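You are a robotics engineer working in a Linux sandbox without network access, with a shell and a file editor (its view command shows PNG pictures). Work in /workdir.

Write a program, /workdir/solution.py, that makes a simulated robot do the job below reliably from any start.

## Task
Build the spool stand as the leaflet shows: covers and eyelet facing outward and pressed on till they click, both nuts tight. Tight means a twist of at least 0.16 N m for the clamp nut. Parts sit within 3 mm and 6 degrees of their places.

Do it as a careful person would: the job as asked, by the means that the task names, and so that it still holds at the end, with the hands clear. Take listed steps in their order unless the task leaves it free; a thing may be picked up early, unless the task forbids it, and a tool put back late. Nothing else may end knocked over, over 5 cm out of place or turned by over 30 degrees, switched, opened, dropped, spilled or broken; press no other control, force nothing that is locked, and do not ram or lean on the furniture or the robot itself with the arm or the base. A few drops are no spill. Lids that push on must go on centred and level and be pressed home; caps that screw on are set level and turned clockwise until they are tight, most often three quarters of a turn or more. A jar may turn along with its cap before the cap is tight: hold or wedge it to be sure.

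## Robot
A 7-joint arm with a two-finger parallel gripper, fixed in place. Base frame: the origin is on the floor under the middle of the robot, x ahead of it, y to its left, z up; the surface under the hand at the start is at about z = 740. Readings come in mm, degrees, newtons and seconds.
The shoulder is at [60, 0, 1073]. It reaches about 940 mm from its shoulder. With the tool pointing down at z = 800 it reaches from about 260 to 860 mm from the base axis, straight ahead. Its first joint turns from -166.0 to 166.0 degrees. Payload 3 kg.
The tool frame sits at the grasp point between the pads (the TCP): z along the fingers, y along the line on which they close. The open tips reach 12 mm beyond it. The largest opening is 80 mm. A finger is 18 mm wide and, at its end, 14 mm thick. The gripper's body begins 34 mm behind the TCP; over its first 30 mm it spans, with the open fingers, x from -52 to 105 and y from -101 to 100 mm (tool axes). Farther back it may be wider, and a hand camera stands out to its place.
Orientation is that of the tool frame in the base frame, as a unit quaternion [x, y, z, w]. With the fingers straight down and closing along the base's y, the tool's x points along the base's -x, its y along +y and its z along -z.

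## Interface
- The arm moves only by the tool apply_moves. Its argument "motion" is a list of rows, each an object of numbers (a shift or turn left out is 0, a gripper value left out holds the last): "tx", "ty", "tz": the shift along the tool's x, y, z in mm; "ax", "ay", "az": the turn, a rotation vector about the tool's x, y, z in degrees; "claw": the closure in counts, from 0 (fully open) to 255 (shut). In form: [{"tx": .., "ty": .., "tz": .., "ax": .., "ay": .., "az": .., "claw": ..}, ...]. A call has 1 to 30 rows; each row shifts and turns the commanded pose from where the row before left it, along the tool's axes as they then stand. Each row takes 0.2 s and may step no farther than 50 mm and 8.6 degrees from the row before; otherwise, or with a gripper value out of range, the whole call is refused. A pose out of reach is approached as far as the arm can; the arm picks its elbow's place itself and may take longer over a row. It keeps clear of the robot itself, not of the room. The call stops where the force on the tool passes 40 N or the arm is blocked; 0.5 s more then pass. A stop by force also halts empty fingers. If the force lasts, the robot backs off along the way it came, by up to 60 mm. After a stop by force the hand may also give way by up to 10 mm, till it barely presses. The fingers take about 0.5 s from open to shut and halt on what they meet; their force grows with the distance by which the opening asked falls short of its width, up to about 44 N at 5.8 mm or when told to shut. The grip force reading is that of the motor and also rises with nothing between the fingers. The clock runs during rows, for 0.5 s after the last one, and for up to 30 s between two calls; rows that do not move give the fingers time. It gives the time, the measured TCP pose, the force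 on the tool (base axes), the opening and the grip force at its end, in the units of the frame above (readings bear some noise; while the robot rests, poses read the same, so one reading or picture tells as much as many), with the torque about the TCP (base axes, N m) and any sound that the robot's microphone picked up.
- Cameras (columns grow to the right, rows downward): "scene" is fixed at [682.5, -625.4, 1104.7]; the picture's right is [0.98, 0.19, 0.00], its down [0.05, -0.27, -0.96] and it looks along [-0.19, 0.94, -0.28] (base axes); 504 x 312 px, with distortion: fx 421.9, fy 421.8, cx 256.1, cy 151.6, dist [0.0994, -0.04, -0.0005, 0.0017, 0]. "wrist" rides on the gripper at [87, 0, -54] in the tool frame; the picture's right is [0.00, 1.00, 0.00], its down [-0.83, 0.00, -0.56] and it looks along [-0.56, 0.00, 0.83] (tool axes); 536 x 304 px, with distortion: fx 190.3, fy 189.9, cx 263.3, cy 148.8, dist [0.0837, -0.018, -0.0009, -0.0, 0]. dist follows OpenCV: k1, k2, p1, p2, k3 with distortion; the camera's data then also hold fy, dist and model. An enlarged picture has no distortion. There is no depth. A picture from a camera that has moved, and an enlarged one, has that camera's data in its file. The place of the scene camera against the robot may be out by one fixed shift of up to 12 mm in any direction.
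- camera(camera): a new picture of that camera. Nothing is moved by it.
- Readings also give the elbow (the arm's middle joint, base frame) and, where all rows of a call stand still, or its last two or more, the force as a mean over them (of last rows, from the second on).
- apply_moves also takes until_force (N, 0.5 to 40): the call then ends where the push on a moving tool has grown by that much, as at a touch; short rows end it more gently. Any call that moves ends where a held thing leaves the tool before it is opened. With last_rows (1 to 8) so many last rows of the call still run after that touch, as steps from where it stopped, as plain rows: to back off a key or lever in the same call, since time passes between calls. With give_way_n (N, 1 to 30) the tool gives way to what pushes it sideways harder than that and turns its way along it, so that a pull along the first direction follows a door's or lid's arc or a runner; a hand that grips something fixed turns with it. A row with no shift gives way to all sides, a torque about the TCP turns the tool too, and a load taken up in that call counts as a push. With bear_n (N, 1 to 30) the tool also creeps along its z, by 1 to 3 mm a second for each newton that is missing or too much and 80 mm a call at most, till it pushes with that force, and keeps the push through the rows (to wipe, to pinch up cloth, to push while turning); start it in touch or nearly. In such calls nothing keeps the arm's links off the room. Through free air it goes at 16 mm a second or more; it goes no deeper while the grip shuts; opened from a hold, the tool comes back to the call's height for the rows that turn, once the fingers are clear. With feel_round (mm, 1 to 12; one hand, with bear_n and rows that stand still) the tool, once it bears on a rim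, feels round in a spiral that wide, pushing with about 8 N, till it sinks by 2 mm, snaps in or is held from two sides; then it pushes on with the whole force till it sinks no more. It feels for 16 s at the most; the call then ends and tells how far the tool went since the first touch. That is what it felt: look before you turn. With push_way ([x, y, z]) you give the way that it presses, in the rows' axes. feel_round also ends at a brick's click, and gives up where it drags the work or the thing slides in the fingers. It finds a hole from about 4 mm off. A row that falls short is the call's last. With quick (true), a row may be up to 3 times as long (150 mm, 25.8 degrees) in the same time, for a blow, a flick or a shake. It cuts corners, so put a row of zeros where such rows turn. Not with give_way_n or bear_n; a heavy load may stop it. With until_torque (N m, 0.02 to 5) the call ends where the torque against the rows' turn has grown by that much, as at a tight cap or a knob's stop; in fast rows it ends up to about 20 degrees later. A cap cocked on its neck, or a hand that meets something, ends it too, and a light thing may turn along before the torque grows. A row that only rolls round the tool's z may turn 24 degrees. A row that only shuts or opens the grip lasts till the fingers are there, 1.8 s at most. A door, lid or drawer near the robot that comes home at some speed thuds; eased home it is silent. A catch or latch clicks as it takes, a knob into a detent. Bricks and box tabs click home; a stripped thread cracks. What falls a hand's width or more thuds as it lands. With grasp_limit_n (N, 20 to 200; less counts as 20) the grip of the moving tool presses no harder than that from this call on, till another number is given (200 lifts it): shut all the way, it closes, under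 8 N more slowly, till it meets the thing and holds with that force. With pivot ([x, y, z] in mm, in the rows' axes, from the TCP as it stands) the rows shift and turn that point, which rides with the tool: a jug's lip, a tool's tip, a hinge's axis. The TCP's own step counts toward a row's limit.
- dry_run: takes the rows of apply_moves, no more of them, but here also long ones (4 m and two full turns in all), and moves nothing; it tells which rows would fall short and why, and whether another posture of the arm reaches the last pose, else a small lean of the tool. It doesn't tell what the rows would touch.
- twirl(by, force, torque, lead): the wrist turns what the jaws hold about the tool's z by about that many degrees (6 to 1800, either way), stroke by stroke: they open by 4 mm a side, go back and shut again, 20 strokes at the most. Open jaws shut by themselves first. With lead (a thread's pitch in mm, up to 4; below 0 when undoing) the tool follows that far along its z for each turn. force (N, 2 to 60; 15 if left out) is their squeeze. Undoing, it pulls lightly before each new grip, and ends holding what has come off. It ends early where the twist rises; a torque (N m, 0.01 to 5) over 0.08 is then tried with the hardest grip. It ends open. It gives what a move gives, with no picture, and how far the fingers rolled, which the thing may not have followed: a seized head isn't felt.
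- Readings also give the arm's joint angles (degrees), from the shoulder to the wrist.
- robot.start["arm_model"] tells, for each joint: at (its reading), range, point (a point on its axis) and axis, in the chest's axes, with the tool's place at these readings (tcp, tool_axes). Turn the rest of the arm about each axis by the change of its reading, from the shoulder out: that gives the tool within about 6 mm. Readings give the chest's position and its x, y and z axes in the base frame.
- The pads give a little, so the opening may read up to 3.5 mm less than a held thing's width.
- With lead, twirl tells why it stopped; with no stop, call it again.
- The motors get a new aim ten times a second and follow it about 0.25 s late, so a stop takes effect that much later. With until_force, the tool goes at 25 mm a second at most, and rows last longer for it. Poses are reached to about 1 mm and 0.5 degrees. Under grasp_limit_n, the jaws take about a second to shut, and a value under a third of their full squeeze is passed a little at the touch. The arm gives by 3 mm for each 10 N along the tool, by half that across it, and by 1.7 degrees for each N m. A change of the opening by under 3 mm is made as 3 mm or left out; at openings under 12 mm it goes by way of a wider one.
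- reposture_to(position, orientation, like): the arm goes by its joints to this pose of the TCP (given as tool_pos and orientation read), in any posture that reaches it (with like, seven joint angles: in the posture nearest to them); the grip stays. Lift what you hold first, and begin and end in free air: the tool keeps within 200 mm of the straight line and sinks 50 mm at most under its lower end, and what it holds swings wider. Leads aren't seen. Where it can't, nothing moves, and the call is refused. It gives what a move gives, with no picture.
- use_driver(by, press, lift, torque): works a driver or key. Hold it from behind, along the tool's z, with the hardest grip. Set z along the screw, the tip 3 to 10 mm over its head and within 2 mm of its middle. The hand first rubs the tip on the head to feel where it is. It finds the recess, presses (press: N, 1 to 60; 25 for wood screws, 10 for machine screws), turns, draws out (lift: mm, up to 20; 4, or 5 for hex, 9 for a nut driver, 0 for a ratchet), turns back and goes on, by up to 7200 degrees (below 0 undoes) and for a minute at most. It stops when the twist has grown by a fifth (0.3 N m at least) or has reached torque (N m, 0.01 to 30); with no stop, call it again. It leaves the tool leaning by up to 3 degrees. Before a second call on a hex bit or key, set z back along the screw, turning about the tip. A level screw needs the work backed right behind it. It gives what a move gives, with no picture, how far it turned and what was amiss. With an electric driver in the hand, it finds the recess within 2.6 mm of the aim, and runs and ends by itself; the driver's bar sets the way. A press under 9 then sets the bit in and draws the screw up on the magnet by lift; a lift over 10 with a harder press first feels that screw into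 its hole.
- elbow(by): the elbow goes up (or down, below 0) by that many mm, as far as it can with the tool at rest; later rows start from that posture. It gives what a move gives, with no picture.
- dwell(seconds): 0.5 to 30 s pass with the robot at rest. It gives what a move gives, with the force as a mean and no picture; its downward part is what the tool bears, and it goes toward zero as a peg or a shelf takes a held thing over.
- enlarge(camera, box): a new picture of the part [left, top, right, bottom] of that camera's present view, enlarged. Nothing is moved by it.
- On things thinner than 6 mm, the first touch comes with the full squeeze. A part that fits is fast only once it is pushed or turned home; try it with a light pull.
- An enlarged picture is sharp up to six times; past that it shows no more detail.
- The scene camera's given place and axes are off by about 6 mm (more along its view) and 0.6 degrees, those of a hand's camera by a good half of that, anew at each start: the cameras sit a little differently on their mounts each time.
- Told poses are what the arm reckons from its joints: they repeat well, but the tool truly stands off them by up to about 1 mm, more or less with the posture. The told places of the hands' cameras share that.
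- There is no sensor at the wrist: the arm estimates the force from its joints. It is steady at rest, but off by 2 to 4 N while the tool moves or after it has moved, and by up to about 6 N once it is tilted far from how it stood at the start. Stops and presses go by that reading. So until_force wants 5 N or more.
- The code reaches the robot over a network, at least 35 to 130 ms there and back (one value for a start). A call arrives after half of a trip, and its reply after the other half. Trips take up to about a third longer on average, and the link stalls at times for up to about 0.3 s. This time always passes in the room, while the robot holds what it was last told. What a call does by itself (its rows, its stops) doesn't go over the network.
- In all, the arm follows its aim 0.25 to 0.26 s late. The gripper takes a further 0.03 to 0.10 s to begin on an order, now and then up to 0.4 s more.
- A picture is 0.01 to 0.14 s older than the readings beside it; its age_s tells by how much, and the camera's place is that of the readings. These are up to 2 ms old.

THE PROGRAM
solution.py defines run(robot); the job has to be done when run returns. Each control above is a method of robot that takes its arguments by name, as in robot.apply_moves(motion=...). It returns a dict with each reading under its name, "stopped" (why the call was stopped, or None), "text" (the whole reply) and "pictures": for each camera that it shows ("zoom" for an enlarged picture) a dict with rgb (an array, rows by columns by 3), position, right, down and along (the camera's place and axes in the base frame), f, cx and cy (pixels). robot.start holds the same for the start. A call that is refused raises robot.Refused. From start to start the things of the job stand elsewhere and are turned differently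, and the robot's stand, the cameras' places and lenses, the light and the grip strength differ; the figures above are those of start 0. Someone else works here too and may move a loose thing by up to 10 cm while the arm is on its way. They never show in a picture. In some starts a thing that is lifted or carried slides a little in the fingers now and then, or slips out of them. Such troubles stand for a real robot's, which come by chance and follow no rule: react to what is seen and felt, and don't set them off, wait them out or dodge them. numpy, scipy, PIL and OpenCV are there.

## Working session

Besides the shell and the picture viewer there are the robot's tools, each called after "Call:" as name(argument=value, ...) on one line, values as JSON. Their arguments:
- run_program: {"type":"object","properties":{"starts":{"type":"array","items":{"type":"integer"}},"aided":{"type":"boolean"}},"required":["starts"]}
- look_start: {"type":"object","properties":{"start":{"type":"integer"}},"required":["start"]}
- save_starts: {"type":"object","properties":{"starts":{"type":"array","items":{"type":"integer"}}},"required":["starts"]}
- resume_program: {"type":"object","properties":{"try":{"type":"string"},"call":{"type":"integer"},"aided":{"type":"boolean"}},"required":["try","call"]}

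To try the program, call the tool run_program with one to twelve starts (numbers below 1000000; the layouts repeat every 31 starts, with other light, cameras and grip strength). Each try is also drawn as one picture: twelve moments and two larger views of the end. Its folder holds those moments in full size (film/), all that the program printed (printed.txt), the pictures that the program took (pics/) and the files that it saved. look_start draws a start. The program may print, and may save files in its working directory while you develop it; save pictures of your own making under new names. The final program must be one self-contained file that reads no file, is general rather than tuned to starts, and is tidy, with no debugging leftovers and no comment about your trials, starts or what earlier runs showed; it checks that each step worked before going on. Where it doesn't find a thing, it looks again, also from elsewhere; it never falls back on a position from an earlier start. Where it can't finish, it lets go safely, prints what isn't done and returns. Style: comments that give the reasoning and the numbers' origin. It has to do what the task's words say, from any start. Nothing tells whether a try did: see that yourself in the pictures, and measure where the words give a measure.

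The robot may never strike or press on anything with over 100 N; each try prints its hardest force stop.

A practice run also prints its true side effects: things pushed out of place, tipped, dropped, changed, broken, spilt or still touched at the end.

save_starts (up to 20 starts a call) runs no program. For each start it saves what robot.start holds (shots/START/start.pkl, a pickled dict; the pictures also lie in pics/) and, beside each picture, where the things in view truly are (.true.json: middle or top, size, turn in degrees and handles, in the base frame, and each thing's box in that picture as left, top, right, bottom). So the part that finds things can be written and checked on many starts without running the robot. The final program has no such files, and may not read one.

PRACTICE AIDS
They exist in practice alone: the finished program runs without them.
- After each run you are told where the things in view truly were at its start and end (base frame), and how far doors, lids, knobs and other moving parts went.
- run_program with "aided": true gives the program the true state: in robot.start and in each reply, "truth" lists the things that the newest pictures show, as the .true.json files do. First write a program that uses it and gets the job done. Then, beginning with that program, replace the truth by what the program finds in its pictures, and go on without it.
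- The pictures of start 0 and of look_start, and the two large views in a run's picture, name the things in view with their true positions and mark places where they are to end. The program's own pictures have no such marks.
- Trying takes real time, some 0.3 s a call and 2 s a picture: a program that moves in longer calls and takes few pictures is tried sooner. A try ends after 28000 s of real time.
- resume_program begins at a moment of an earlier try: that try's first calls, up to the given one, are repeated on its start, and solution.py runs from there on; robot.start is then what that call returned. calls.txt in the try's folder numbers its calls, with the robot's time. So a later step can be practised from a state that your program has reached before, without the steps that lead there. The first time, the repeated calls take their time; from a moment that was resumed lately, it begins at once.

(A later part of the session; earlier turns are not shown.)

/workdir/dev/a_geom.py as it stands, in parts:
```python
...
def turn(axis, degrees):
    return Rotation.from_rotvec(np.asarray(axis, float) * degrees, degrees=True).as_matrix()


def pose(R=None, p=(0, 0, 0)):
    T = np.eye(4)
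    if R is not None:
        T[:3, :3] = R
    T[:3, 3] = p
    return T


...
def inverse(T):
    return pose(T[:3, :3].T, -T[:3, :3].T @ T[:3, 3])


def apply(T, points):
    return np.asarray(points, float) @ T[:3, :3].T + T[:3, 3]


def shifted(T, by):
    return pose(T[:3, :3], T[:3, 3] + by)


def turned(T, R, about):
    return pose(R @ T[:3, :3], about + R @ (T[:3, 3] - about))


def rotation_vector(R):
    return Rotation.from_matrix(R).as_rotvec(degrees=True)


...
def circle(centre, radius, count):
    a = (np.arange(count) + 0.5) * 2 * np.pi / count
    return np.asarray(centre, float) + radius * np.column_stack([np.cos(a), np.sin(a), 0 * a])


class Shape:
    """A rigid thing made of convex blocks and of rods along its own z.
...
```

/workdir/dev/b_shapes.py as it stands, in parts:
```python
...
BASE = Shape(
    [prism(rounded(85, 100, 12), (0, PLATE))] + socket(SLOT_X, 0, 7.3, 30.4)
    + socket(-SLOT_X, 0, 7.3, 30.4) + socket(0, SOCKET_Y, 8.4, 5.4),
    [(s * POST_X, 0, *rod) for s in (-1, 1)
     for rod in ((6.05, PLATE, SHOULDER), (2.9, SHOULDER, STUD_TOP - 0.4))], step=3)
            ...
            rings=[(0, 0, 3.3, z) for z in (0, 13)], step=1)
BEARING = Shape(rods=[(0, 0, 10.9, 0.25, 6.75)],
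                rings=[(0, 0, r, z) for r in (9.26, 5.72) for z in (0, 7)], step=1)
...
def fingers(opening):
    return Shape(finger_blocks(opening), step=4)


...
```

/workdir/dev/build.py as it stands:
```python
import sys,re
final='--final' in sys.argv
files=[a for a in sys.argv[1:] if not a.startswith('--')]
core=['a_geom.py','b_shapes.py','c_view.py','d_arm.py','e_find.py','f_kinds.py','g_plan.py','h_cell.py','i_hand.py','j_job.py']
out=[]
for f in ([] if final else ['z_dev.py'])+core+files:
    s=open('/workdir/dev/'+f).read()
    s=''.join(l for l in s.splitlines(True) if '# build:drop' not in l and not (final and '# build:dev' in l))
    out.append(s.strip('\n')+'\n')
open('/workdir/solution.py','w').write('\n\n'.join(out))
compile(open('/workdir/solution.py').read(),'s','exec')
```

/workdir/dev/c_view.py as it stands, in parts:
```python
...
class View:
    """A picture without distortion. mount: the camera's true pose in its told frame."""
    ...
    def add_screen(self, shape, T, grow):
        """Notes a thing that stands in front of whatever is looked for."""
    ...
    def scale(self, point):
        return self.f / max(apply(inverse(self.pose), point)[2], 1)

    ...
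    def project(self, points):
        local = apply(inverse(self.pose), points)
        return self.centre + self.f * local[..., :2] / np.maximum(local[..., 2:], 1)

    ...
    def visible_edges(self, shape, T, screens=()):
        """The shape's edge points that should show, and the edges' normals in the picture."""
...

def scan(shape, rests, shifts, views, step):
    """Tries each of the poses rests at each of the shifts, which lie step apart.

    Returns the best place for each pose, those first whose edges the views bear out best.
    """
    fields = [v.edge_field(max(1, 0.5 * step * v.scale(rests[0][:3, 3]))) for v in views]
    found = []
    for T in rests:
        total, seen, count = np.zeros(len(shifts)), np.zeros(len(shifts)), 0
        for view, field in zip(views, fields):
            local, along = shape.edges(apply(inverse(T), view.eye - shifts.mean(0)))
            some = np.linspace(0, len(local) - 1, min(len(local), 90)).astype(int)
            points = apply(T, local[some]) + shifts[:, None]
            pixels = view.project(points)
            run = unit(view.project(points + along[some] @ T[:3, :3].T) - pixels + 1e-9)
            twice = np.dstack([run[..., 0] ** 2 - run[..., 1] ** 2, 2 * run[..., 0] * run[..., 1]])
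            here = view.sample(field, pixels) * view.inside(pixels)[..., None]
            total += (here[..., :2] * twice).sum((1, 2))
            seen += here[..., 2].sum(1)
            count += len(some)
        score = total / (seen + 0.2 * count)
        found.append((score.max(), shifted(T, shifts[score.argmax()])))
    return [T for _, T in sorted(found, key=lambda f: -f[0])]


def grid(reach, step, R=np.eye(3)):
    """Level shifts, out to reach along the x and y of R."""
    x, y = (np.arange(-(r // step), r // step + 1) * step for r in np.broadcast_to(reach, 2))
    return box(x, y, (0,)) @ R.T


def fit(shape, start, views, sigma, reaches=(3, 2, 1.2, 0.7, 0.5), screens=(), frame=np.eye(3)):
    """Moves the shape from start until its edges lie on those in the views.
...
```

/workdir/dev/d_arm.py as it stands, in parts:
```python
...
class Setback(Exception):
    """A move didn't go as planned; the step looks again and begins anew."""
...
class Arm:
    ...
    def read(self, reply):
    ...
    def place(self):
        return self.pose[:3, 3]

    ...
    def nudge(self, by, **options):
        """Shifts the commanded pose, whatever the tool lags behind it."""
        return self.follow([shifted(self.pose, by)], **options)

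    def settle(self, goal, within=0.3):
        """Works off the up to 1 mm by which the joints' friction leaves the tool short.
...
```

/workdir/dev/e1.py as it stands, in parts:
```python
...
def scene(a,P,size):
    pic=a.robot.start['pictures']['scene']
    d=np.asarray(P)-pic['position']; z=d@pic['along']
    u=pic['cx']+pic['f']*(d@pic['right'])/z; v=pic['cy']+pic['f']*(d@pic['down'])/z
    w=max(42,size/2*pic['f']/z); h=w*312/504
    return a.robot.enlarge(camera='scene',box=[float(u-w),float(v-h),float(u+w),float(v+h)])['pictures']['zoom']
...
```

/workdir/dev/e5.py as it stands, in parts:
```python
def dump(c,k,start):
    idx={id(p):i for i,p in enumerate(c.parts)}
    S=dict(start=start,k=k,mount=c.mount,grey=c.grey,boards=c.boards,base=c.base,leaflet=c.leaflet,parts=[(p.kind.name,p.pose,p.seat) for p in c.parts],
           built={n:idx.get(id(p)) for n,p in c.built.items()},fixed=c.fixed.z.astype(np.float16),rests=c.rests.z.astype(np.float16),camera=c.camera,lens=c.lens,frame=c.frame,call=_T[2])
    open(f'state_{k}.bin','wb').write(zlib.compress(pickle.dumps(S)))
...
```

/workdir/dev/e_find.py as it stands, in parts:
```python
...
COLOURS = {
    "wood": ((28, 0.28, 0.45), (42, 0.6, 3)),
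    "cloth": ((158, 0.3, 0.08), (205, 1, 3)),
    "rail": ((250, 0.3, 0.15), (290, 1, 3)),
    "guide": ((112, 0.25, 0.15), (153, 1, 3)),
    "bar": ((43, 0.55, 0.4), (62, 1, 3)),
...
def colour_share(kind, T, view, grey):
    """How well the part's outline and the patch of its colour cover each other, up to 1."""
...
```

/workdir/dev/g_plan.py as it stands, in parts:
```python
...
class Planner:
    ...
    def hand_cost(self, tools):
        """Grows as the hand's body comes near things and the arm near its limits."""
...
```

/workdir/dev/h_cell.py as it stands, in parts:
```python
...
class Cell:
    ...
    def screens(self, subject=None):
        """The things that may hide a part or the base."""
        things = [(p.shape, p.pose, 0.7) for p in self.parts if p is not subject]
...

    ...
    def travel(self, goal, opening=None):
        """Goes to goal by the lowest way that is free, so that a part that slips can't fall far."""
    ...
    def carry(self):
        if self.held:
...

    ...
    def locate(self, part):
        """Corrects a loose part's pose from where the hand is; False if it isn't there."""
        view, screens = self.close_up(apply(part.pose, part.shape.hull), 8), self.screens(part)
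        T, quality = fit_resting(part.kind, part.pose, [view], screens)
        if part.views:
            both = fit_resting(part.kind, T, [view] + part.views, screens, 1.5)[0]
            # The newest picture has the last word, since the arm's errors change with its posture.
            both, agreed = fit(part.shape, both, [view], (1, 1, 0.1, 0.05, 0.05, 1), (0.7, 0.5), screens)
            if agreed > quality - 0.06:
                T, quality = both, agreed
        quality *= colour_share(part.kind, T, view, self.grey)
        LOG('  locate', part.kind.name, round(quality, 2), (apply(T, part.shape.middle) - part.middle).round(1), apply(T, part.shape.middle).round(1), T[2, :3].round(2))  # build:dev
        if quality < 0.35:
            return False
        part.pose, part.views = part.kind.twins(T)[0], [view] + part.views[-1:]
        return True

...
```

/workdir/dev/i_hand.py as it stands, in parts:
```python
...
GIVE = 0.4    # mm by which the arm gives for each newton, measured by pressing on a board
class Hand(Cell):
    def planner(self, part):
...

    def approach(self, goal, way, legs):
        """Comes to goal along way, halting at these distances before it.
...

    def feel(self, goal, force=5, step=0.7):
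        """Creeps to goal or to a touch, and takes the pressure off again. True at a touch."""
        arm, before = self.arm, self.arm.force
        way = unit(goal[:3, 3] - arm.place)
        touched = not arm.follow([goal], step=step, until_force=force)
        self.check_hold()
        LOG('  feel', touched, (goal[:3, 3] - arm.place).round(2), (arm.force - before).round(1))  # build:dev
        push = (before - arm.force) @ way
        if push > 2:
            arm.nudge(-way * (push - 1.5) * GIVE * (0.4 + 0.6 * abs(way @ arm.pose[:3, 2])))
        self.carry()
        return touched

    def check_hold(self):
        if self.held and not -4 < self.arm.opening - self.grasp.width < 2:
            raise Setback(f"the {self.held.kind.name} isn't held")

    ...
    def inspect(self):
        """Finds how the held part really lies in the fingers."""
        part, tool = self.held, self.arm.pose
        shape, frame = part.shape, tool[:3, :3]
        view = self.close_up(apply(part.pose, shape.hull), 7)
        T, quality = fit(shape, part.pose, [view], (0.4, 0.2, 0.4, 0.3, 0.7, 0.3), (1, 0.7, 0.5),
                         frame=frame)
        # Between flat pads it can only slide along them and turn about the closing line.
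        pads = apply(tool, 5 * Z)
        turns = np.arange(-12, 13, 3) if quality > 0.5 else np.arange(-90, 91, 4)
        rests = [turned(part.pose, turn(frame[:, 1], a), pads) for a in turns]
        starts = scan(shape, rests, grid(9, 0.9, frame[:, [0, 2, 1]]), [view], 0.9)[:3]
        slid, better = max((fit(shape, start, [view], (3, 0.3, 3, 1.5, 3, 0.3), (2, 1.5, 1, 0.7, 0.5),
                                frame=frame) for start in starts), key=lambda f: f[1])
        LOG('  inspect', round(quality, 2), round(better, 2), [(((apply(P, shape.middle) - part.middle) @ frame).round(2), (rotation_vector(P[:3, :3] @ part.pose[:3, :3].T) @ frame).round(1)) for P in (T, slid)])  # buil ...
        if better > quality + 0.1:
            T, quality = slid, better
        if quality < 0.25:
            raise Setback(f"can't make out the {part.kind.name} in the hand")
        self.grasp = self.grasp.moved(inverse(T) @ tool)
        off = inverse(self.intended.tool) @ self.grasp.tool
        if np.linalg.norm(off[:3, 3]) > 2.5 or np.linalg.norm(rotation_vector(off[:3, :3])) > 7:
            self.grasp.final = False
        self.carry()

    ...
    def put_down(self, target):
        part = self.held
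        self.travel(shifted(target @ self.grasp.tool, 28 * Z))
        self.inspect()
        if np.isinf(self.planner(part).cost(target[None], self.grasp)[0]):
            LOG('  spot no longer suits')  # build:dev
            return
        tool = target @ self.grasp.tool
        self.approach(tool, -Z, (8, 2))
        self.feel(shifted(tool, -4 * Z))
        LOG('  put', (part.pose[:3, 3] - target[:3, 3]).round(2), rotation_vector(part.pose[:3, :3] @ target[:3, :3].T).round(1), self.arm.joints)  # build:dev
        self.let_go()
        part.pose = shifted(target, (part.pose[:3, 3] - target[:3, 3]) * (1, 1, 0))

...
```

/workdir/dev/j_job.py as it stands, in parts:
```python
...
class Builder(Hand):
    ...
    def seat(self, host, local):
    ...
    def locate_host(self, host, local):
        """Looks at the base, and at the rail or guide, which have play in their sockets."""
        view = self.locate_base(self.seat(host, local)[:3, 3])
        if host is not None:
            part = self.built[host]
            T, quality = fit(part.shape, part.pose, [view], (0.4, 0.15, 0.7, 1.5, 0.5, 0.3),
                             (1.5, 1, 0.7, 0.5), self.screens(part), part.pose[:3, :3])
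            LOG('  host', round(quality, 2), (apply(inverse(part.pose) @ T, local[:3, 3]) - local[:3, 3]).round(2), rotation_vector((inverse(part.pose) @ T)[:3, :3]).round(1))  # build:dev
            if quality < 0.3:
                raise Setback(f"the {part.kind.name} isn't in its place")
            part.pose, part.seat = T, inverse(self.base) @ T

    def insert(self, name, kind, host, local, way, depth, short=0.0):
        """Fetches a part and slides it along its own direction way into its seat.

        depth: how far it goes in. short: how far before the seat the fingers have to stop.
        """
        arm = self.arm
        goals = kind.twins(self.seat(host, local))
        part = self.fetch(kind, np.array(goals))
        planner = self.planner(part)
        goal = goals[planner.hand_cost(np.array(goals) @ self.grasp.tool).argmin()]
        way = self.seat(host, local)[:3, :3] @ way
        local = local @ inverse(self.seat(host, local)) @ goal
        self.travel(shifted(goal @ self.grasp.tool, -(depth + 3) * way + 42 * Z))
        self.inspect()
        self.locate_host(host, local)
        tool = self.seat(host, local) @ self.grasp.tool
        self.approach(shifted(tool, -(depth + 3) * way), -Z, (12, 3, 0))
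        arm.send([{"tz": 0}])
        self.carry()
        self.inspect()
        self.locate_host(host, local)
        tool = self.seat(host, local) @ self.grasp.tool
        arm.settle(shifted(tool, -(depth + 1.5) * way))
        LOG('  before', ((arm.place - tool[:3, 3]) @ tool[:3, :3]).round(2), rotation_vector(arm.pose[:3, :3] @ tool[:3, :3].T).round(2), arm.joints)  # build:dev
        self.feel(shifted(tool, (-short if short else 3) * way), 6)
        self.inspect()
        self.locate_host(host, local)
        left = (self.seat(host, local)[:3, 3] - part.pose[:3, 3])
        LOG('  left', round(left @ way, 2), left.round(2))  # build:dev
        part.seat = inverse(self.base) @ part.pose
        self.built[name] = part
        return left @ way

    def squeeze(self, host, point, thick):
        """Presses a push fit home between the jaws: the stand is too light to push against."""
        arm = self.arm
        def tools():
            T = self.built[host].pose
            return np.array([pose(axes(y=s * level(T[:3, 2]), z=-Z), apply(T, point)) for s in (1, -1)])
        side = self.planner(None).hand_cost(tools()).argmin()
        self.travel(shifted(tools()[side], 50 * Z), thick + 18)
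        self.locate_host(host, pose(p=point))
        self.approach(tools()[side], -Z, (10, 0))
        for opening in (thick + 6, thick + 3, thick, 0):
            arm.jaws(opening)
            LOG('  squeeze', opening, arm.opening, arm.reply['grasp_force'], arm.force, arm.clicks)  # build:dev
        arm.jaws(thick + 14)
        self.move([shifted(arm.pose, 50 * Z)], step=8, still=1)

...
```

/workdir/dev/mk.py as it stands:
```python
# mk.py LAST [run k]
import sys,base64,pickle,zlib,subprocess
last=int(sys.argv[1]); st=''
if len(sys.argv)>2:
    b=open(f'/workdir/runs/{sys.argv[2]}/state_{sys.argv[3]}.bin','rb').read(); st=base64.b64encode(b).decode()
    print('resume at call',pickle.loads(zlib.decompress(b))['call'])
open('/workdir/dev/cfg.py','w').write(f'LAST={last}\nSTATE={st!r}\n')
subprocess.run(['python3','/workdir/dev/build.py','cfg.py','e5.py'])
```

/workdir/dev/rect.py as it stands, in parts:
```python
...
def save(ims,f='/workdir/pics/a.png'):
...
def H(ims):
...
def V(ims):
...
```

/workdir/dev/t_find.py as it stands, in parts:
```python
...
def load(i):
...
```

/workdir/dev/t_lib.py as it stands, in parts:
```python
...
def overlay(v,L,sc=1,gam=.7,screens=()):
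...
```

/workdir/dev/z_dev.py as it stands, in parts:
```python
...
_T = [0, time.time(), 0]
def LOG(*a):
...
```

```bash
cd /workdir/dev; python3 - <<'E'
import re
s=open('z_dev.py').read()
s+='''
def SHOW(tag, view, things, screens=()):
    import cv2
    im = (255 * (view.rgb / 255.) ** .6).astype(np.uint8)
    im = cv2.resize(im, None, fx=1.5, fy=1.5, interpolation=cv2.INTER_CUBIC)
    for k, (S, T) in enumerate(things):
        for p in view.visible_edges(S, T, screens)[1]:
            cv2.circle(im, tuple(np.round((p + .5) * 1.5 - .5).astype(int)), 1, [(255, 0, 0), (0, 255, 255), (255, 255, 0)][k % 3], -1)
    cv2.imwrite(f'ov{_T[2]:04d}_{tag}.jpg', im[..., ::-1])
def KEEP(tag, view, **k):
    pic = dict(rgb=view.rgb, f=view.f, cx=view.centre[0], cy=view.centre[1], position=view.told[:3, 3], right=view.told[:3, 0], down=view.told[:3, 1], along=view.told[:3, 2])
    import cv2
    pic['rgb'] = cv2.imencode('.png', view.rgb)[1]
    with open('keep.pkl', 'ab') as f: pickle.dump(dict(tag=tag, call=_T[2], pic=pic, mount=np.linalg.inv(view.told) @ view.pose, **k), f)
'''
open('z_dev.py','w').write(s)

s=open('i_hand.py').read()
a=s.index('    def feel(self'); b=s.index('    def check_hold')
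s=s[:a]+'''    def creep(self, goal, way, limit, step=1.2):
        """Goes along way to goal, or till the push reaches limit. Returns how far is left.

        The force is only read at rest, since it is off by up to 4 N while the arm moves.
        A push from the side shifts the aim, so that a part in a bore isn't strained.
        """
        arm, aim = self.arm, goal[:3, 3].copy()
        arm.nudge(0.5 * way, still=3)
        zero, push = arm.force, 0
        for _ in range(40):
            left = (aim - arm.place) @ way
            if left < 0.3 or push > limit:
                break
            miss = aim - arm.place - left * way
            arm.nudge(min(step, left + 0.3) * way + 0.3 * miss, still=3)
            self.check_hold()
            push = (zero - arm.force) @ way
            aside = arm.force - zero + push * way
            if np.linalg.norm(aside) > 1.8:
                aim += 0.1 * aside
            LOG('   .', round(left, 1), miss.round(1), round(push, 1), aside.round(1))  # build:dev
        self.carry()
        self.push = push
        return (aim - arm.place) @ way

    def ease(self, way):
        """Takes off all but 1 N of the push."""
        if self.push > 1.5:
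            self.arm.nudge(-way * (self.push - 1) * GIVE * (0.5 + 0.5 * abs(way @ self.arm.pose[:3, 2])), still=1)
        self.carry()

'''+s[b:]
s=s.replace('''        self.approach(tool, -Z, (8, 2))
        self.feel(shifted(tool, -4 * Z))
''','''        self.approach(tool, -Z, (8, 2.5))
        self.creep(shifted(tool, -4 * Z), -Z, 2, 0.9)
        self.ease(-Z)
''')
s=s.replace('''        T, quality = fit(shape, part.pose, [view], (0.4, 0.2, 0.4, 0.3, 0.7, 0.3), (1, 0.7, 0.5),
                         frame=frame)''','''        for other, place, grow in self.screens(part):
            if other is not BASE and place[2, 3] < tool[2, 3] and np.linalg.norm(place[:3, 3] - tool[:3, 3]) < 90:
                view.screens.append((other, place, grow))
        KEEP('inspect', view, kind=part.kind.name, T=part.pose, tool=tool, opening=self.arm.opening)  # build:dev
        T, quality = fit(shape, part.pose, [view], (0.4, 0.2, 0.4, 0.3, 0.7, 0.3), (1, 0.7, 0.5),
                         frame=frame)''')
s=s.replace('''        if quality < 0.25:
            raise Setback(f"can't make''','''        SHOW('inspect', view, [(shape, T)])  # build:dev
        if quality < 0.25:
            raise Setback(f"can't make''')
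open('i_hand.py','w').write(s)

s=open('h_cell.py').read()
s=s.replace('''        quality *= colour_share(part.kind, T, view, self.grey)
''','''        KEEP('locate', view, kind=part.kind.name, T=part.pose, found=T, tool=self.arm.pose, opening=self.arm.opening, grey=self.grey)  # build:dev
        SHOW('locate', view, [(part.shape, T)], screens)  # build:dev
        if part.kind.name in COLOURS:
            quality *= colour_share(part.kind, T, view, self.grey)
''')
open('h_cell.py','w').write(s)

s=open('j_job.py').read()
a=s.index('        goal = goals[planner.hand_cost'); b=s.index('    def squeeze')
s=s[:a]+'''        way = self.seat(host, local)[:3, :3] @ way
        tools = np.array(goals) @ self.grasp.tool
        goal = goals[(planner.hand_cost(tools) + 1.5 * tools[:, :3, 0] @ way).argmin()]
        local = local @ inverse(self.seat(host, local)) @ goal
        self.travel(shifted(goal @ self.grasp.tool, -(depth + 4) * way + 42 * Z))
        self.inspect()
        self.locate_host(host, local)
        tool = shifted(self.seat(host, local) @ self.grasp.tool, 0.4 * Z * (host is not None))
        self.approach(shifted(tool, -(depth + 4) * way), -Z, (12, 3, 0))
        arm.settle(shifted(tool, -(depth + 3) * way), 0.4)
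        LOG('  before', ((arm.place - tool[:3, 3]) @ tool[:3, :3]).round(2), rotation_vector(arm.pose[:3, :3] @ tool[:3, :3].T).round(2), arm.joints)  # build:dev
        self.creep(shifted(tool, 3 * way), way, 5)
        self.inspect()
        self.locate_host(host, local)
        left = (self.seat(host, local)[:3, 3] - part.pose[:3, 3])
        LOG('  left', round(left @ way, 2), left.round(2))  # build:dev
        self.ease(way)
        part.seat = inverse(self.base) @ part.pose
        self.built[name] = part
        return left @ way

'''+s[b:]
s=s.replace('''            if quality < 0.3:
                raise Setback(f"the {part.kind.name} isn't in''','''            SHOW('host', view, [(part.shape, T), (BASE, self.base)], self.screens(part))  # build:dev
            KEEP('host', view, kind=part.kind.name, T=T, base=self.base, tool=self.arm.pose, opening=self.arm.opening)  # build:dev
            if quality < 0.3:
                raise Setback(f"the {part.kind.name} isn't in''')
open('j_job.py','w').write(s)
s=open('b_shapes.py').read()
s=s.replace("BEARING = Shape(rods=[(0, 0, 10.9, 0.25, 6.75)],","BEARING = Shape(rods=[(0, 0, 11, 0.25, 6.75)],")
open('b_shapes.py','w').write(s)
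E
grep -h -A6 '"rail cover"' ../shots/*/pics/000_scene.true.json | head -0; python3 - <<'E'
import json,glob,collections
C=collections.Counter()
for f in glob.glob('/workdir/shots/*/pics/*scene.true.json'):
    d=json.load(open(f)); d=d if isinstance(d,list) else d.get('things',d)
    for t in d: C[t['name'],t.get('tilt')]+=1
print(sorted(C.items(),key=str))
E
python3 mk.py 8 011_start0 2
```

```text
[(('clamp bar', 0), 20), (('clamp nut', 0), 40), (('filament guide', 0), 20), (('guide eyelet', 0), 20), (('rail cover', 0), 40), (('roller bearing', 0), 80), (('roller rail', 0), 30), (('roller rail', 5), 3), (('roller rail', 6), 2), (('roller rail', 7), 4), (('roller rail', 8), 1), (('spool stand base', 0), 20), (('stand clamp board', 0), 9), (('stand rail board', 0), 10), (('teal t-shirt', None), 3)]
resume at call 211
```

Call:
resume_program(try="011_start0", call=211)

```text
start 0: the program ran to its end; ended at 352 s after 15 calls; force stops 0; side effects: stand bearing2 is still touched; picture: runs/015_start0/film.png
truly, at the start (base frame, mm): spool stand base middle [524.0, 289.0, 767.0], turned -55.0 degrees; roller rail middle [425.0, 604.0, 756.0], turned 61.0 degrees; roller bearing middle [363.0, 364.0, 755.0], turned -46.0 degrees; roller bearing middle [325.0, 404.0, 755.0], turned -46.0 degrees; roller rail middle [833.0, 216.0, 754.0], turned -130.0 degrees; roller bearing middle [598.0, 108.0, 755.0], turned -38.0 degrees; roller bearing middle [642.0, 74.0, 755.0], turned -38.0 degrees; clamp bar middle [631.0, 3.0, 758.0], turned -38.0 degrees; filament guide middle [251.0, 391.0, 753.0], turned 44.0 degrees; rail cover middle [351.0, 477.0, 760.0], turned -46.0 degrees; clamp nut middle [429.0, 408.0, 754.0], turned -157.0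 degrees; rail cover middle [712.0, 108.0, 760.0], turned -38.0 degrees; clamp nut middle [770.0, 17.0, 754.0], turned 28.0 degrees; guide eyelet middle [283.0, 343.0, 756.0], turned 71.0 degrees; stand clamp board middle [700.0, 92.0, 748.0], turned -38.0 degrees
truly, at the end (base frame, mm): spool stand base middle [524.0, 289.0, 767.0], turned -55.0 degrees; roller rail middle [506.0, 314.0, 772.0], turned -145.0 degrees; roller bearing middle [363.0, 364.0, 755.0], turned -46.0 degrees; roller bearing middle [325.0, 404.0, 755.0], turned -46.0 degrees; roller rail middle [541.0, 264.0, 772.0], turned 35.0 degrees; roller bearing middle [707.0, -69.0, 786.0], turned 6.0 degrees; roller bearing middle [642.0, 74.0, 755.0], turned -38.0 degrees; clamp bar middle [631.0, 3.0, 758.0], turned -38.0 degrees; filament guide middle [251.0, 391.0, 753.0], turned 44.0 degrees; rail cover middle [351.0, 477.0, 760.0], turned -46.0 degrees; clamp nut middle [429.0, 408.0, 754.0], turned -157.0 degrees; rail cover middle [712.0, 108.0, 760.0], turned -38.0 degrees; clamp nut middle [770.0, 17.0, 754.0], turned 28.0 degrees; guide eyelet middle [283.0, 343.0, 756.0], turned 71.0 degrees; stand clamp board middle [700.0, 92.0, 748.0], turned -38.0 degrees
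```

```bash
cd /workdir/runs; grep -v ' \. ' 015_start0/log.txt | sed -n '/STEP 2/,/STEP 3/p'; grep -E 'left|STEP' 015_start0/log.txt;  sed -n '/STEP 6/,$p' 015_start0/log.txt
```

```text
327 #212 STEP 2 bearing [1 1] 1
327 #212 plan bearing 8.5 w 21.8 tcp [0 4.5 12] z [0 -0.54 -0.84] cam -0.54 to ([706 -65 759] [0 1 0])
335 #215 locate bearing 0.99 [-2 -0.5 0.5] [597.3 108 755.5] [0 0 1]
342 #221 grip -1.1 44.3 [-0.13 -0.22 0.27] [-0.1 0.2 0.4] [0.5 -0.7 -0.9] [-50 78.1 66.7 99 -48.6 77.5 -115.5]
352 #226 inspect 0.86 0.98 [([-0.13 0.04 -0.16] [0.1 0.1 0]) ([4.43 -0.02 -3.95] [-0.2 1.5 0])]
352 #226 spot no longer suits
352 #226 ^^^^^^^^^^^^^^^^ File "solution.py" line 1650 in insert part = self.fetch(kind np.(goals)) File "solution.py" line 1604 in fetch cost T grasp onward = self.planner(part).plan(kind part.pose goals part.shunned ~~~~~~~~~~~~~~~~~~~~~~~^^^^^^^^^^^^^^^^^^^^^^^^^^^^^^^^^^^^^^ self.grasp) ^^^^^^^^^^^ File "solution.py" line 1135 in plan raise Setback(f"no way to take the {kind.name}") <run_path>.Setback: no way to take the bearing
327 #212 STEP 2 bearing [1 1] 1
```

```bash
cd /workdir/dev; cat >> t_lib.py <<'E'
def kept(run,tag=None,kind=None):
    out=[]
    with open(f'/workdir/runs/{run}/keep.pkl','rb') as f:
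        while True:
            try: d=pickle.load(f)
            except EOFError: break
            if tag in (None,d['tag']) and kind in (None,d.get('kind')):
                d['pic']['rgb']=cv2.imdecode(d['pic']['rgb'],1); v=View(d['pic'],d['mount'])
                if 'tool' in d: v.add_screen(fingers(round(d['opening'])),d['tool'],1.2)
                d['view']=v; d['run']=run; out.append(d)
    return out
E
cat rect.py | head -30; ls ../runs/015_start0; python3 - <<'E'
from t_lib import *
K=kept('015_start0')
ims=[]
for d in K:
    ims.append(overlay(d['view'],[(BEARING,d.get('found',d['T']))],2))
save(V(ims) if False else np.vstack(ims))
E
```

```text
import numpy as np, cv2, pickle
from x_lib import rotz
def proj(pic,P):
    d=P-pic['position']; z=d@pic['along']
    return np.stack([pic['cx']+pic['f']*(d@pic['right'])/z, pic['cy']+pic['f']*(d@pic['down'])/z],-1)
def rect(pic,o,ex,ey,w,h,s=8,grid=10,gamma=0.6):
    u,v=np.meshgrid(np.arange(-w*s,w*s)/s,-np.arange(-h*s,h*s)/s)
    P=np.asarray(o,float)+u[...,None]*np.asarray(ex)+v[...,None]*np.asarray(ey)
    q=proj(pic,P).astype(np.float32)
    im=cv2.remap(pic['rgb'],q[...,0],q[...,1],cv2.INTER_CUBIC)
    im=(255*(im/255.)**gamma).astype(np.uint8)
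    for x in range(-(w//grid)*grid,w+1,grid):
        for y in range(-(h//grid)*grid,h+1,grid):
            cv2.drawMarker(im,(int((x+w)*s),int((h-y)*s)),(255,0,0) if x and y else (0,255,255),cv2.MARKER_CROSS,5,1)
    return im
def save(ims,f='/workdir/pics/a.png'):
    w=max(i.shape[1] for i in ims)
    cv2.imwrite(f,np.vstack([np.pad(i,((0,0),(0,w-i.shape[1]),(0,0))) for i in ims])[...,::-1])
def H(ims):
    h=max(i.shape[0] for i in ims); return np.hstack([np.pad(i,((0,h-i.shape[0]),(0,0),(0,0))) for i in ims])
def V(ims):
    w=max(i.shape[1] for i in ims); return np.vstack([np.pad(i,((0,0),(0,w-i.shape[1]),(0,0))) for i in ims])
def g(im,e=.5): return (255*(im/255.)**e).astype(np.uint8)
calls.txt
film
film.png
keep.pkl
log.txt
ov0215_locate.jpg
ov0226_inspect.jpg
pics
printed.txt
solution.py
state_2.binTraceback (most recent call last):
  File "<stdin>", line 6, in <module>
  File "/workdir/dev/rect.py", line 18, in save
    cv2.imwrite(f,np.vstack([np.pad(i,((0,0),(0,w-i.shape[1]),(0,0))) for i in ims])[...,::-1])
                             ~~~~~~^^^^^^^^^^^^^^^^^^^^^^^^^^^^^^^^^^
    pad_width = _as_pairs(pad_width, array.ndim, as_index=True)
    return np.broadcast_to(x, (ndim, 2)).tolist()
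           ~~~~~~~~~~~~~~~^^^^^^^^^^^^^^
    return _broadcast_to(array, shape, subok=subok, readonly=True)
    it = np.nditer(
        (array,), flags=['multi_index', 'refs_ok', 'zerosize_ok'] + extras,
        op_flags=['readonly'], itershape=shape, order='C')
ValueError: operands could not be broadcast together with remapped shapes [original->remapped]: (3,2)  and requested shape (2,2)
```

View /workdir/pics/a.png

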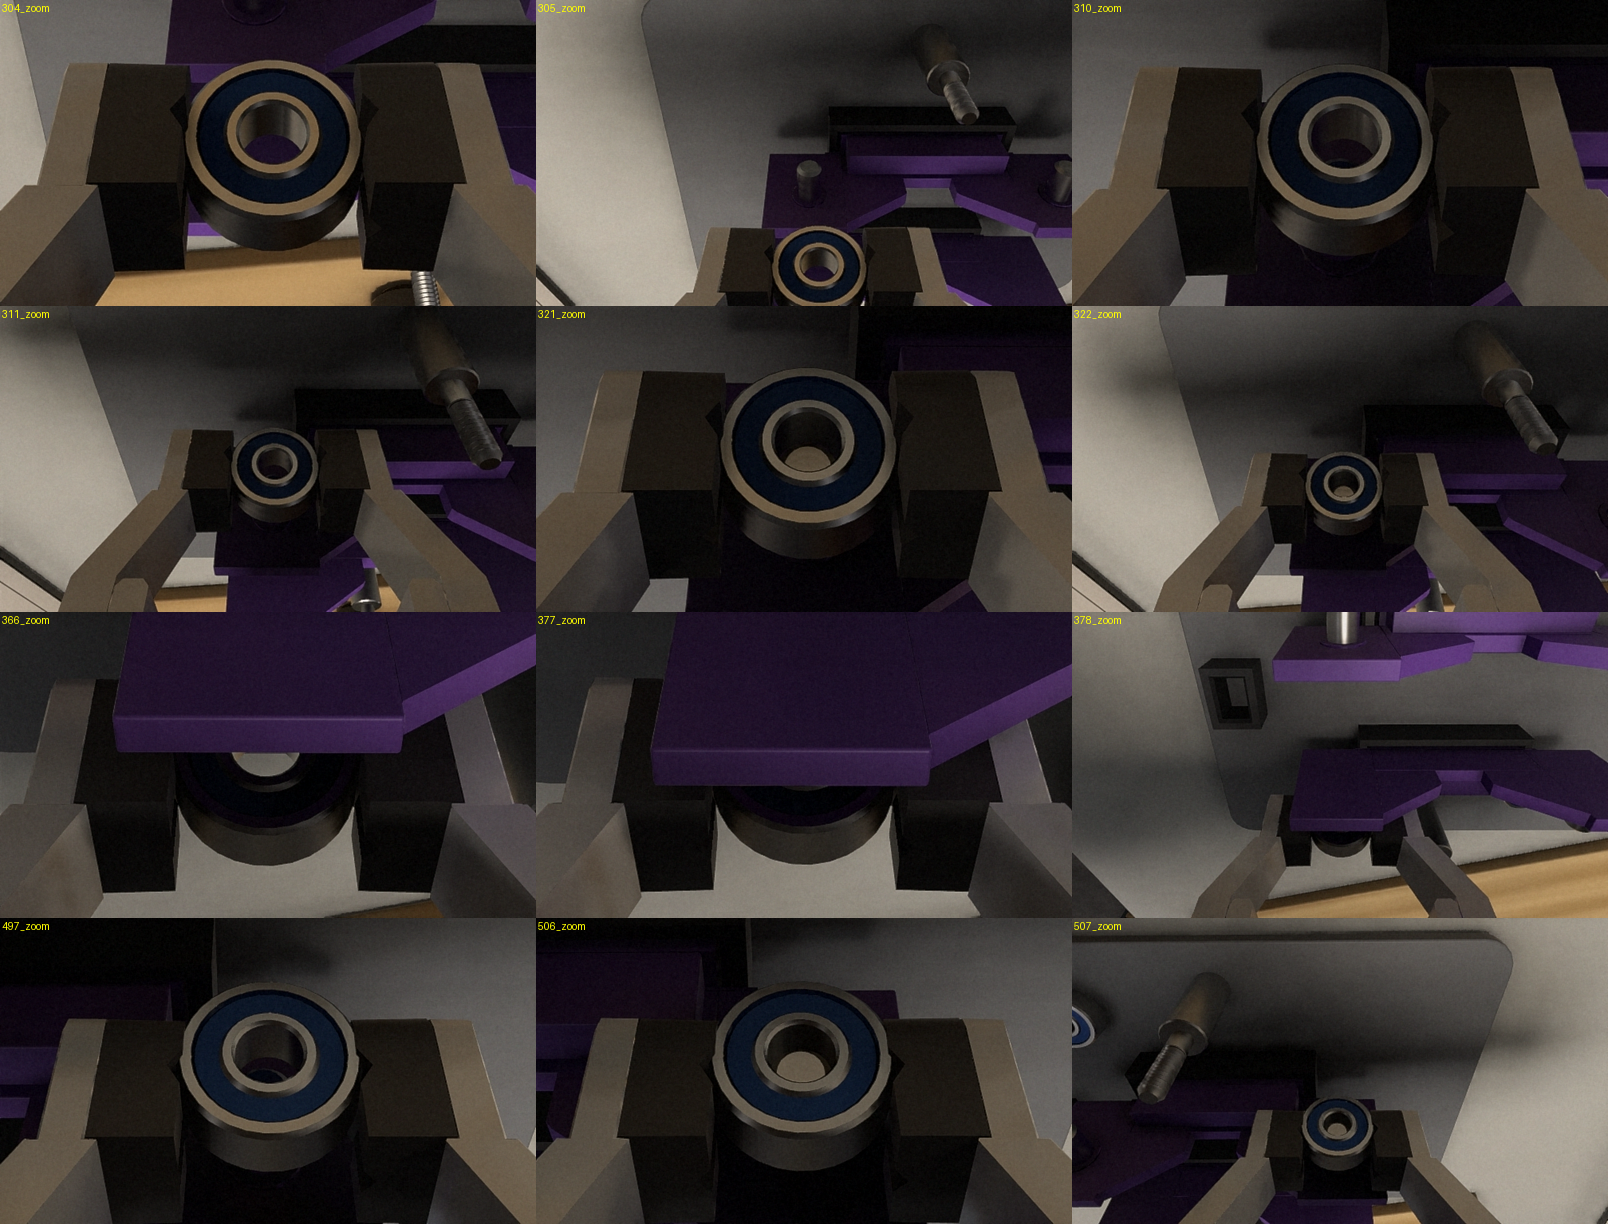

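```bash
cd /workdir/dev; python3 - <<'E'
from t_lib import *
K=kept('015_start0')
ims=[]
for d in K:
    ims.append(overlay(d['view'],[(BEARING,d.get('found',d['T']))],2)[:,250:820])
ims.append(cv2.imread('../runs/015_start0/ov0226_inspect.jpg')[:,150:650,::-1])
save([H(ims)])
E
```

```text
(no output)
```

View /workdir/pics/a.png

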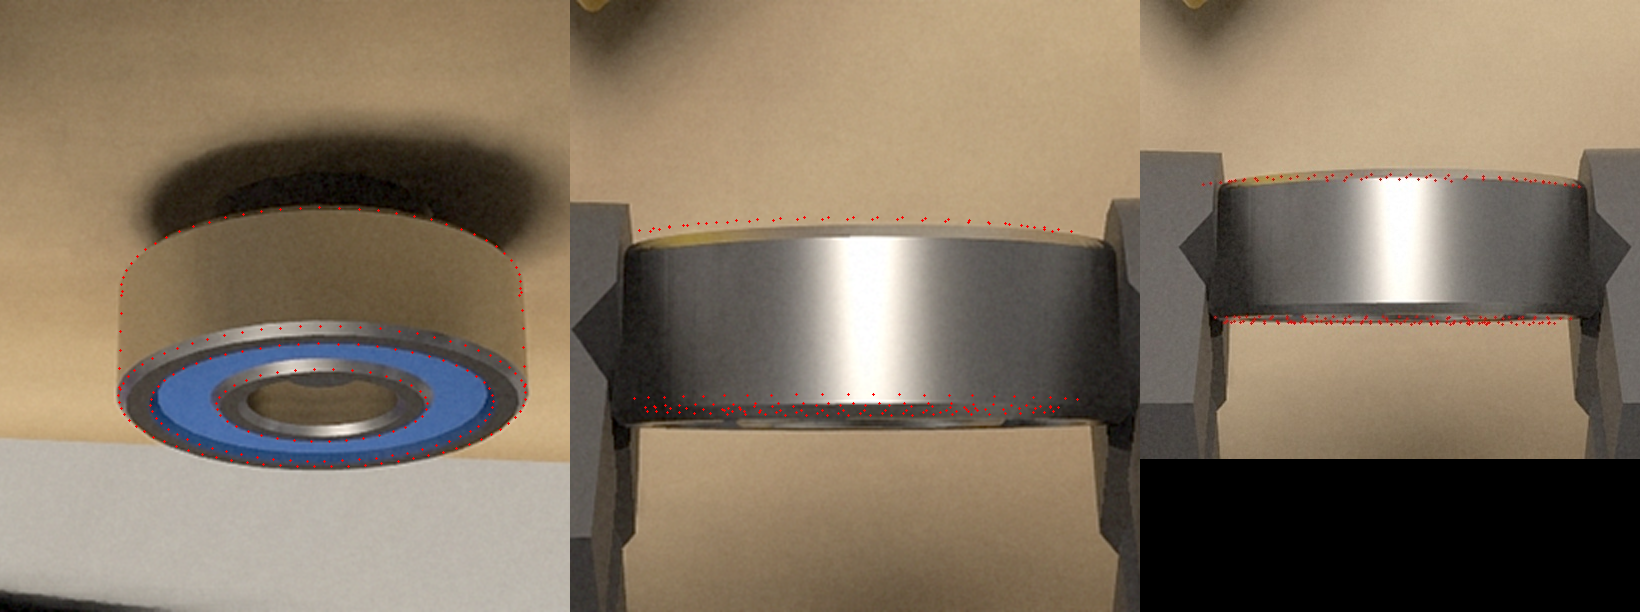

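```bash
cd /workdir/dev; python3 - <<'E'
s=open('c_view.py').read()
s=s.replace('''def scan(shape, rests, shifts, views, step):
    """Tries each of the poses rests at each of the shifts, which lie step apart.
''','''def scan(shape, rests, shifts, views, step, toll=0):
    """Tries each of the poses rests at each of the shifts, which lie step apart and cost toll.
''').replace("score = total / (seen + 0.2 * count)","score = total / (seen + 0.2 * count) - toll")
open('c_view.py','w').write(s)
s=open('i_hand.py').read()
a=s.index("        T, quality = fit(shape, part.pose, [view], (0.4, 0.2"); b=s.index("        SHOW('inspect'")
s=s[:a]+'''        T, quality = in_fingers(shape, part.pose, tool, view)
'''+s[b:]
s=s.replace("        shape, frame = part.shape, tool[:3, :3]\n","        shape = part.shape\n")
open('i_hand.py','w').write(s)
s=open('e_find.py').read()
s+='''

def in_fingers(shape, expected, tool, view):
    """The pose of a held part. Between flat pads it can only slide and turn along them."""
    frame = tool[:3, :3]
    T, quality = fit(shape, expected, [view], (0.5, 0.25, 0.5, 0.3, 1, 0.3), (1.2, 0.8, 0.5, 0.5),
                     frame=frame)
    turns = np.arange(-12, 13, 3) if quality > 0.5 else np.arange(-90, 91, 4)
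    rests = [turned(expected, turn(frame[:, 1], a), apply(tool, 5 * Z)) for a in turns]
    # A slide along the line of sight hardly shows, so it is taken to have been downward.
    shifts = grid(9, 0.75, frame[:, [0, 2, 1]])
    toll = 0.012 * np.linalg.norm(shifts * (1, 1, 0.3), axis=1)
    slid, better = max((fit(shape, start, [view], (1, 0.3, 1, 0.5, 2, 0.3), (1.5, 1, 0.7, 0.5), frame=frame)
                        for start in scan(shape, rests, shifts, [view], 0.75, toll)[:3]),
                       key=lambda f: f[1])
    apart = view.project(apply(T, shape.points)) - view.project(apply(slid, shape.points))
    apart = np.linalg.norm(apart, axis=1).mean() / view.scale(tool[:3, 3])
    LOG('  inspect', round(quality, 2), round(better, 2), round(apart, 1), [(((apply(P, shape.middle) - apply(expected, shape.middle)) @ frame).round(1), (rotation_vector(P[:3, :3] @ expected[:3, :3].T) @ frame).round(1)) for P in (T, slid)])  # build:dev
    return (slid, better) if better > quality + 0.1 and apart > 0.5 else (T, quality)
'''
open('e_find.py','w').write(s)
E
python3 mk.py 8 011_start0 2
```

```text
resume at call 211
```

Call:
resume_program(try="011_start0", call=211)

```text
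start 0: the program ran to its end; ended at 411 s after 62 calls; force stops 0; side effects: stand rail1 is still touched; stand bearing2 is still touched; picture: runs/016_start0/film.png
truly, at the start (base frame, mm): spool stand base middle [524.0, 289.0, 767.0], turned -55.0 degrees; roller rail middle [425.0, 604.0, 756.0], turned 61.0 degrees; roller bearing middle [363.0, 364.0, 755.0], turned -46.0 degrees; roller bearing middle [325.0, 404.0, 755.0], turned -46.0 degrees; roller rail middle [833.0, 216.0, 754.0], turned -130.0 degrees; roller bearing middle [598.0, 108.0, 755.0], turned -38.0 degrees; roller bearing middle [642.0, 74.0, 755.0], turned -38.0 degrees; clamp bar middle [631.0, 3.0, 758.0], turned -38.0 degrees; filament guide middle [251.0, 391.0, 753.0], turned 44.0 degrees; rail cover middle [351.0, 477.0, 760.0], turned -46.0 degrees; clamp nut middle [429.0, 408.0, 754.0], turned -157.0 degrees; rail cover middle [712.0, 108.0, 760.0], turned -38.0 degrees; clamp nut middle [770.0, 17.0, 754.0], turned 28.0 degrees; guide eyelet middle [283.0, 343.0, 756.0], turned 71.0 degrees; stand clamp board middle [700.0, 92.0, 748.0], turned -38.0 degrees
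truly, at the end (base frame, mm): spool stand base middle [524.0, 289.0, 767.0], turned -55.0 degrees; roller rail middle [506.0, 314.0, 772.0], turned -145.0 degrees; roller bearing middle [363.0, 364.0, 755.0], turned -46.0 degrees; roller bearing middle [325.0, 404.0, 755.0], turned -46.0 degrees; roller rail middle [541.0, 265.0, 773.0], turned 35.0 degrees; roller bearing middle [580.0, 282.0, 783.0], turned -142.0 degrees; roller bearing middle [642.0, 74.0, 755.0], turned -38.0 degrees; clamp bar middle [631.0, 3.0, 758.0], turned -38.0 degrees; filament guide middle [251.0, 391.0, 753.0], turned 44.0 degrees; rail cover middle [351.0, 477.0, 760.0], turned -46.0 degrees; clamp nut middle [429.0, 408.0, 754.0], turned -157.0 degrees; rail cover middle [712.0, 108.0, 760.0], turned -38.0 degrees; clamp nut middle [770.0, 17.0, 754.0], turned 28.0 degrees; guide eyelet middle [283.0, 343.0, 756.0], turned 71.0 degrees; stand clamp board middle [700.0, 92.0, 748.0], turned -38.0 degrees; spool stand leaflet middle [720.0, 512.0, 873.0], turned -41.0 degrees
```

```bash
cd /workdir/runs; sed -n '/STEP 2/,/STEP 3/p' 016_start0/log.txt; grep -E 'left|STEP' 016_start0/log.txt;  sed -n '/STEP 6/,$p' 016_start0/log.txt
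```

```text
327 #212 STEP 2 bearing [1 1] 1
327 #212 plan bearing 8.5 w 21.8 tcp [0 4.5 12] z [0 -0.54 -0.84] cam -0.54 to ([706 -65 759] [0 1 0])
335 #215 locate bearing 0.98 [-1.8 -0.5 0.6] [597.5 108 755.5] [0 0 1]
341 #221 grip -1.1 43.8 [-0.78 0.62 -0.53] [0.3 0.1 0] [0.1 -0.3 -1] [-50.2 77.8 66.6 99.3 -48.2 77.1 -116.2]
352 #226 inspect 0.82 0.99 0.8 [([-0.3 0 -0.1] [0 1.6 0]) ([-1.3 0.1 -0.4] [0 0.1 0])]
358 #230  5.4 [0.3 -0.2 0] 0.0 [-0.1 0 0]
359 #231  5.4 [0.3 -0.2 0] 0.1 [-0.4 0.3 0]
360 #232  4.3 [0.1 -0.2 0] 1.4 [0 0 0]
362 #233  3.8 [0 0 0] 3.1 [-0.4 0.2 0]
363 #234 put [-0.13 -0.04 -0.28] [0 0.3 0.3] [-46.1 70.7 38.5 74.9 12.7 72.3 55.3]
366 #237 plan bearing 0.2 w 21.8 tcp [0 6.5 7] z [0 -1 0] cam -0.0 to None
370 #240 locate bearing 0.97 [-0.6 -0.3 0] [706.1 -68.7 758.8] [0 1 0]
377 #246 grip -1.4 43.8 [-0.31 0.38 -0.6] [0.4 0.1 -0.2] [-0.4 0.6 0.1] [-21.5 45.6 15.9 100.9 -19.2 36.7 88]
386 #250 inspect 0.98 0.96 0.0 [([-0.1 0.1 -0.2] [0 0 0]) ([-0.4 0.1 0] [0 0.2 0])]
386 #251 base 0.65 [-0.03 0.63 -0.18] [0.12 -0.01 -0.01] 740.31
386 #251 host 0.68 [0.59 -0.07 0.4] [0.9 -0.1 0.1]
396 #260 before [16.31 -0.32 -0.87] [-0.04 -0.03 0.08] [-23 52.1 52.3 112.6 -57.6 46.4 -62.3]
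398 #262  18.0 [0.2 0.1 -0.5] -0.1 [0 0 0]
400 #263  17.0 [-0.2 -0.1 -0.5] -0.0 [0.4 0.3 -0.4]
401 #264  15.7 [0.4 0.3 -0.4] -0.1 [0.2 0.1 -0.3]
403 #265  14.8 [0 0 -0.7] -0.1 [0.2 0.1 -0.1]
404 #266  14.0 [-0.4 -0.3 0.6] -0.7 [-0.2 -0.2 -1.1]
405 #267  12.3 [0.2 0.2 -0.1] -0.5 [0.2 0.1 -0.5]
407 #268  11.3 [-0.1 0 0.1] 0.2 [0.5 0.3 -0.4]
408 #269  10.3 [0.3 0.2 0.2] 1.9 [-0.1 -0.1 0]
410 #270  10.2 [0.1 0.1 0.3] 4.3 [0.5 0.4 0.1]
411 #271  10.2 [0.1 0.1 0.3] 6.1 [-0.4 -0.3 0.2]
411 #272 inspect 0.99 0.98 0.0 [([-0.1 0 -0.1] [0 0 0]) ([0 0 -0.1] [0 0 0])]
411 #273 base 0.64 [-0.02 -0.46 -0.01] [0.04 0.04 0.04] 740.3
411 #273 host 0.28 [0.3 -0.18 -0.35] [0.9 0 -0.1]
411 #273 run f(*a) ~^^^^ File "solution.py" line 1704 in bearing self.insert(("bearing" s e) KIND["bearing"] ("rail" s) ~~~~~~~~~~~^^^^^^^^^^^^^^^^^^^^^^^^^^^^^^^^^^^^^^^^^^^^^^^^^ pose(p=(e * PIN_X PIN_Y 5.15)) -Z 12.85 2.2) ^^^^^^^^^^^^^^^^^^^^^^^^^^^^^^^^^^^^^^^^^^^^^^^^^ File "solution.py" line 1673 in insert self.locate_host(host local) ~~~~~~~~~~~~~~~~^^^^^^^^^^^^^ File "solution.py" line 1648 in locate_host raise Setback(f"the {part.kind.name} isn't in its place") <run_path>.Setback: the rail isn't in its place
327 #212 STEP 2 bearing [1 1] 1
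```

```bash
cd /workdir/dev; python3 - <<'E'
s=open('j_job.py').read()
s=s.replace('''        tool = shifted(self.seat(host, local) @ self.grasp.tool, 0.4 * Z * (host is not None))
''','''        seat = self.seat(host, local)
        if host is not None:
            H = self.built[host].pose
            extra = 2.5 - np.degrees(np.arcsin(H[2, 2]))
            seat = turned(seat, turn(-H[:3, 0], extra), apply(H, 5 * Y))
            way = -H[:3, 2] @ turn(-H[:3, 0], extra).T
        tool = seat @ self.grasp.tool
''')
s=s.replace('''        self.creep(shifted(tool, 3 * way), way, 5)
        self.inspect()
        self.locate_host(host, local)
        left = (self.seat(host, local)[:3, 3] - part.pose[:3, 3])
        LOG('  left', round(left @ way, 2), left.round(2))  # build:dev
''','''        left = self.creep(shifted(tool, 3 * way), way, 5) - 3
        self.inspect()
        LOG('  left', round(left, 2), (seat[:3, 3] - part.pose[:3, 3]).round(2))  # build:dev
''').replace("return left @ way","return left")
open('j_job.py','w').write(s)
E
python3 mk.py 8 011_start0 2
```

```text
resume at call 211
```

Call:
resume_program(try="011_start0", call=211)

```text
start 0: the program ran to its end; ended at 856 s after 360 calls; force stops 0; side effects: stand cover1 is still touched; picture: runs/017_start0/film.png
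truly, at the start (base frame, mm): spool stand base middle [524.0, 289.0, 767.0], turned -55.0 degrees; roller rail middle [425.0, 604.0, 756.0], turned 61.0 degrees; roller bearing middle [363.0, 364.0, 755.0], turned -46.0 degrees; roller bearing middle [325.0, 404.0, 755.0], turned -46.0 degrees; roller rail middle [833.0, 216.0, 754.0], turned -130.0 degrees; roller bearing middle [598.0, 108.0, 755.0], turned -38.0 degrees; roller bearing middle [642.0, 74.0, 755.0], turned -38.0 degrees; clamp bar middle [631.0, 3.0, 758.0], turned -38.0 degrees; filament guide middle [251.0, 391.0, 753.0], turned 44.0 degrees; rail cover middle [351.0, 477.0, 760.0], turned -46.0 degrees; clamp nut middle [429.0, 408.0, 754.0], turned -157.0 degrees; rail cover middle [712.0, 108.0, 760.0], turned -38.0 degrees; clamp nut middle [770.0, 17.0, 754.0], turned 28.0 degrees; guide eyelet middle [283.0, 343.0, 756.0], turned 71.0 degrees; stand clamp board middle [700.0, 92.0, 748.0], turned -38.0 degrees
truly, at the end (base frame, mm): spool stand base middle [524.0, 289.0, 767.0], turned -55.0 degrees; roller rail middle [505.0, 315.0, 772.0], turned -145.0 degrees; roller bearing middle [508.0, 238.0, 781.0], turned 34.0 degrees; roller bearing middle [470.0, 292.0, 781.0], turned -145.0 degrees; roller rail middle [541.0, 264.0, 772.0], turned 35.0 degrees; roller bearing middle [596.0, 260.0, 751.0], turned -56.0 degrees; clamp bar middle [631.0, 3.0, 758.0], turned -38.0 degrees; filament guide middle [251.0, 391.0, 753.0], turned 44.0 degrees; rail cover middle [351.0, 477.0, 760.0], turned -46.0 degrees; clamp nut middle [429.0, 408.0, 754.0], turned -157.0 degrees; rail cover middle [556.0, 251.0, 766.0], turned 44.0 degrees; clamp nut middle [770.0, 17.0, 754.0], turned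 28.0 degrees; guide eyelet middle [283.0, 343.0, 756.0], turned 71.0 degrees; stand clamp board middle [700.0, 92.0, 748.0], turned -38.0 degrees; stand rail board middle [337.0, 463.0, 748.0], turned -46.0 degrees; spool stand leaflet middle [720.0, 512.0, 873.0], turned -41.0 degrees
```

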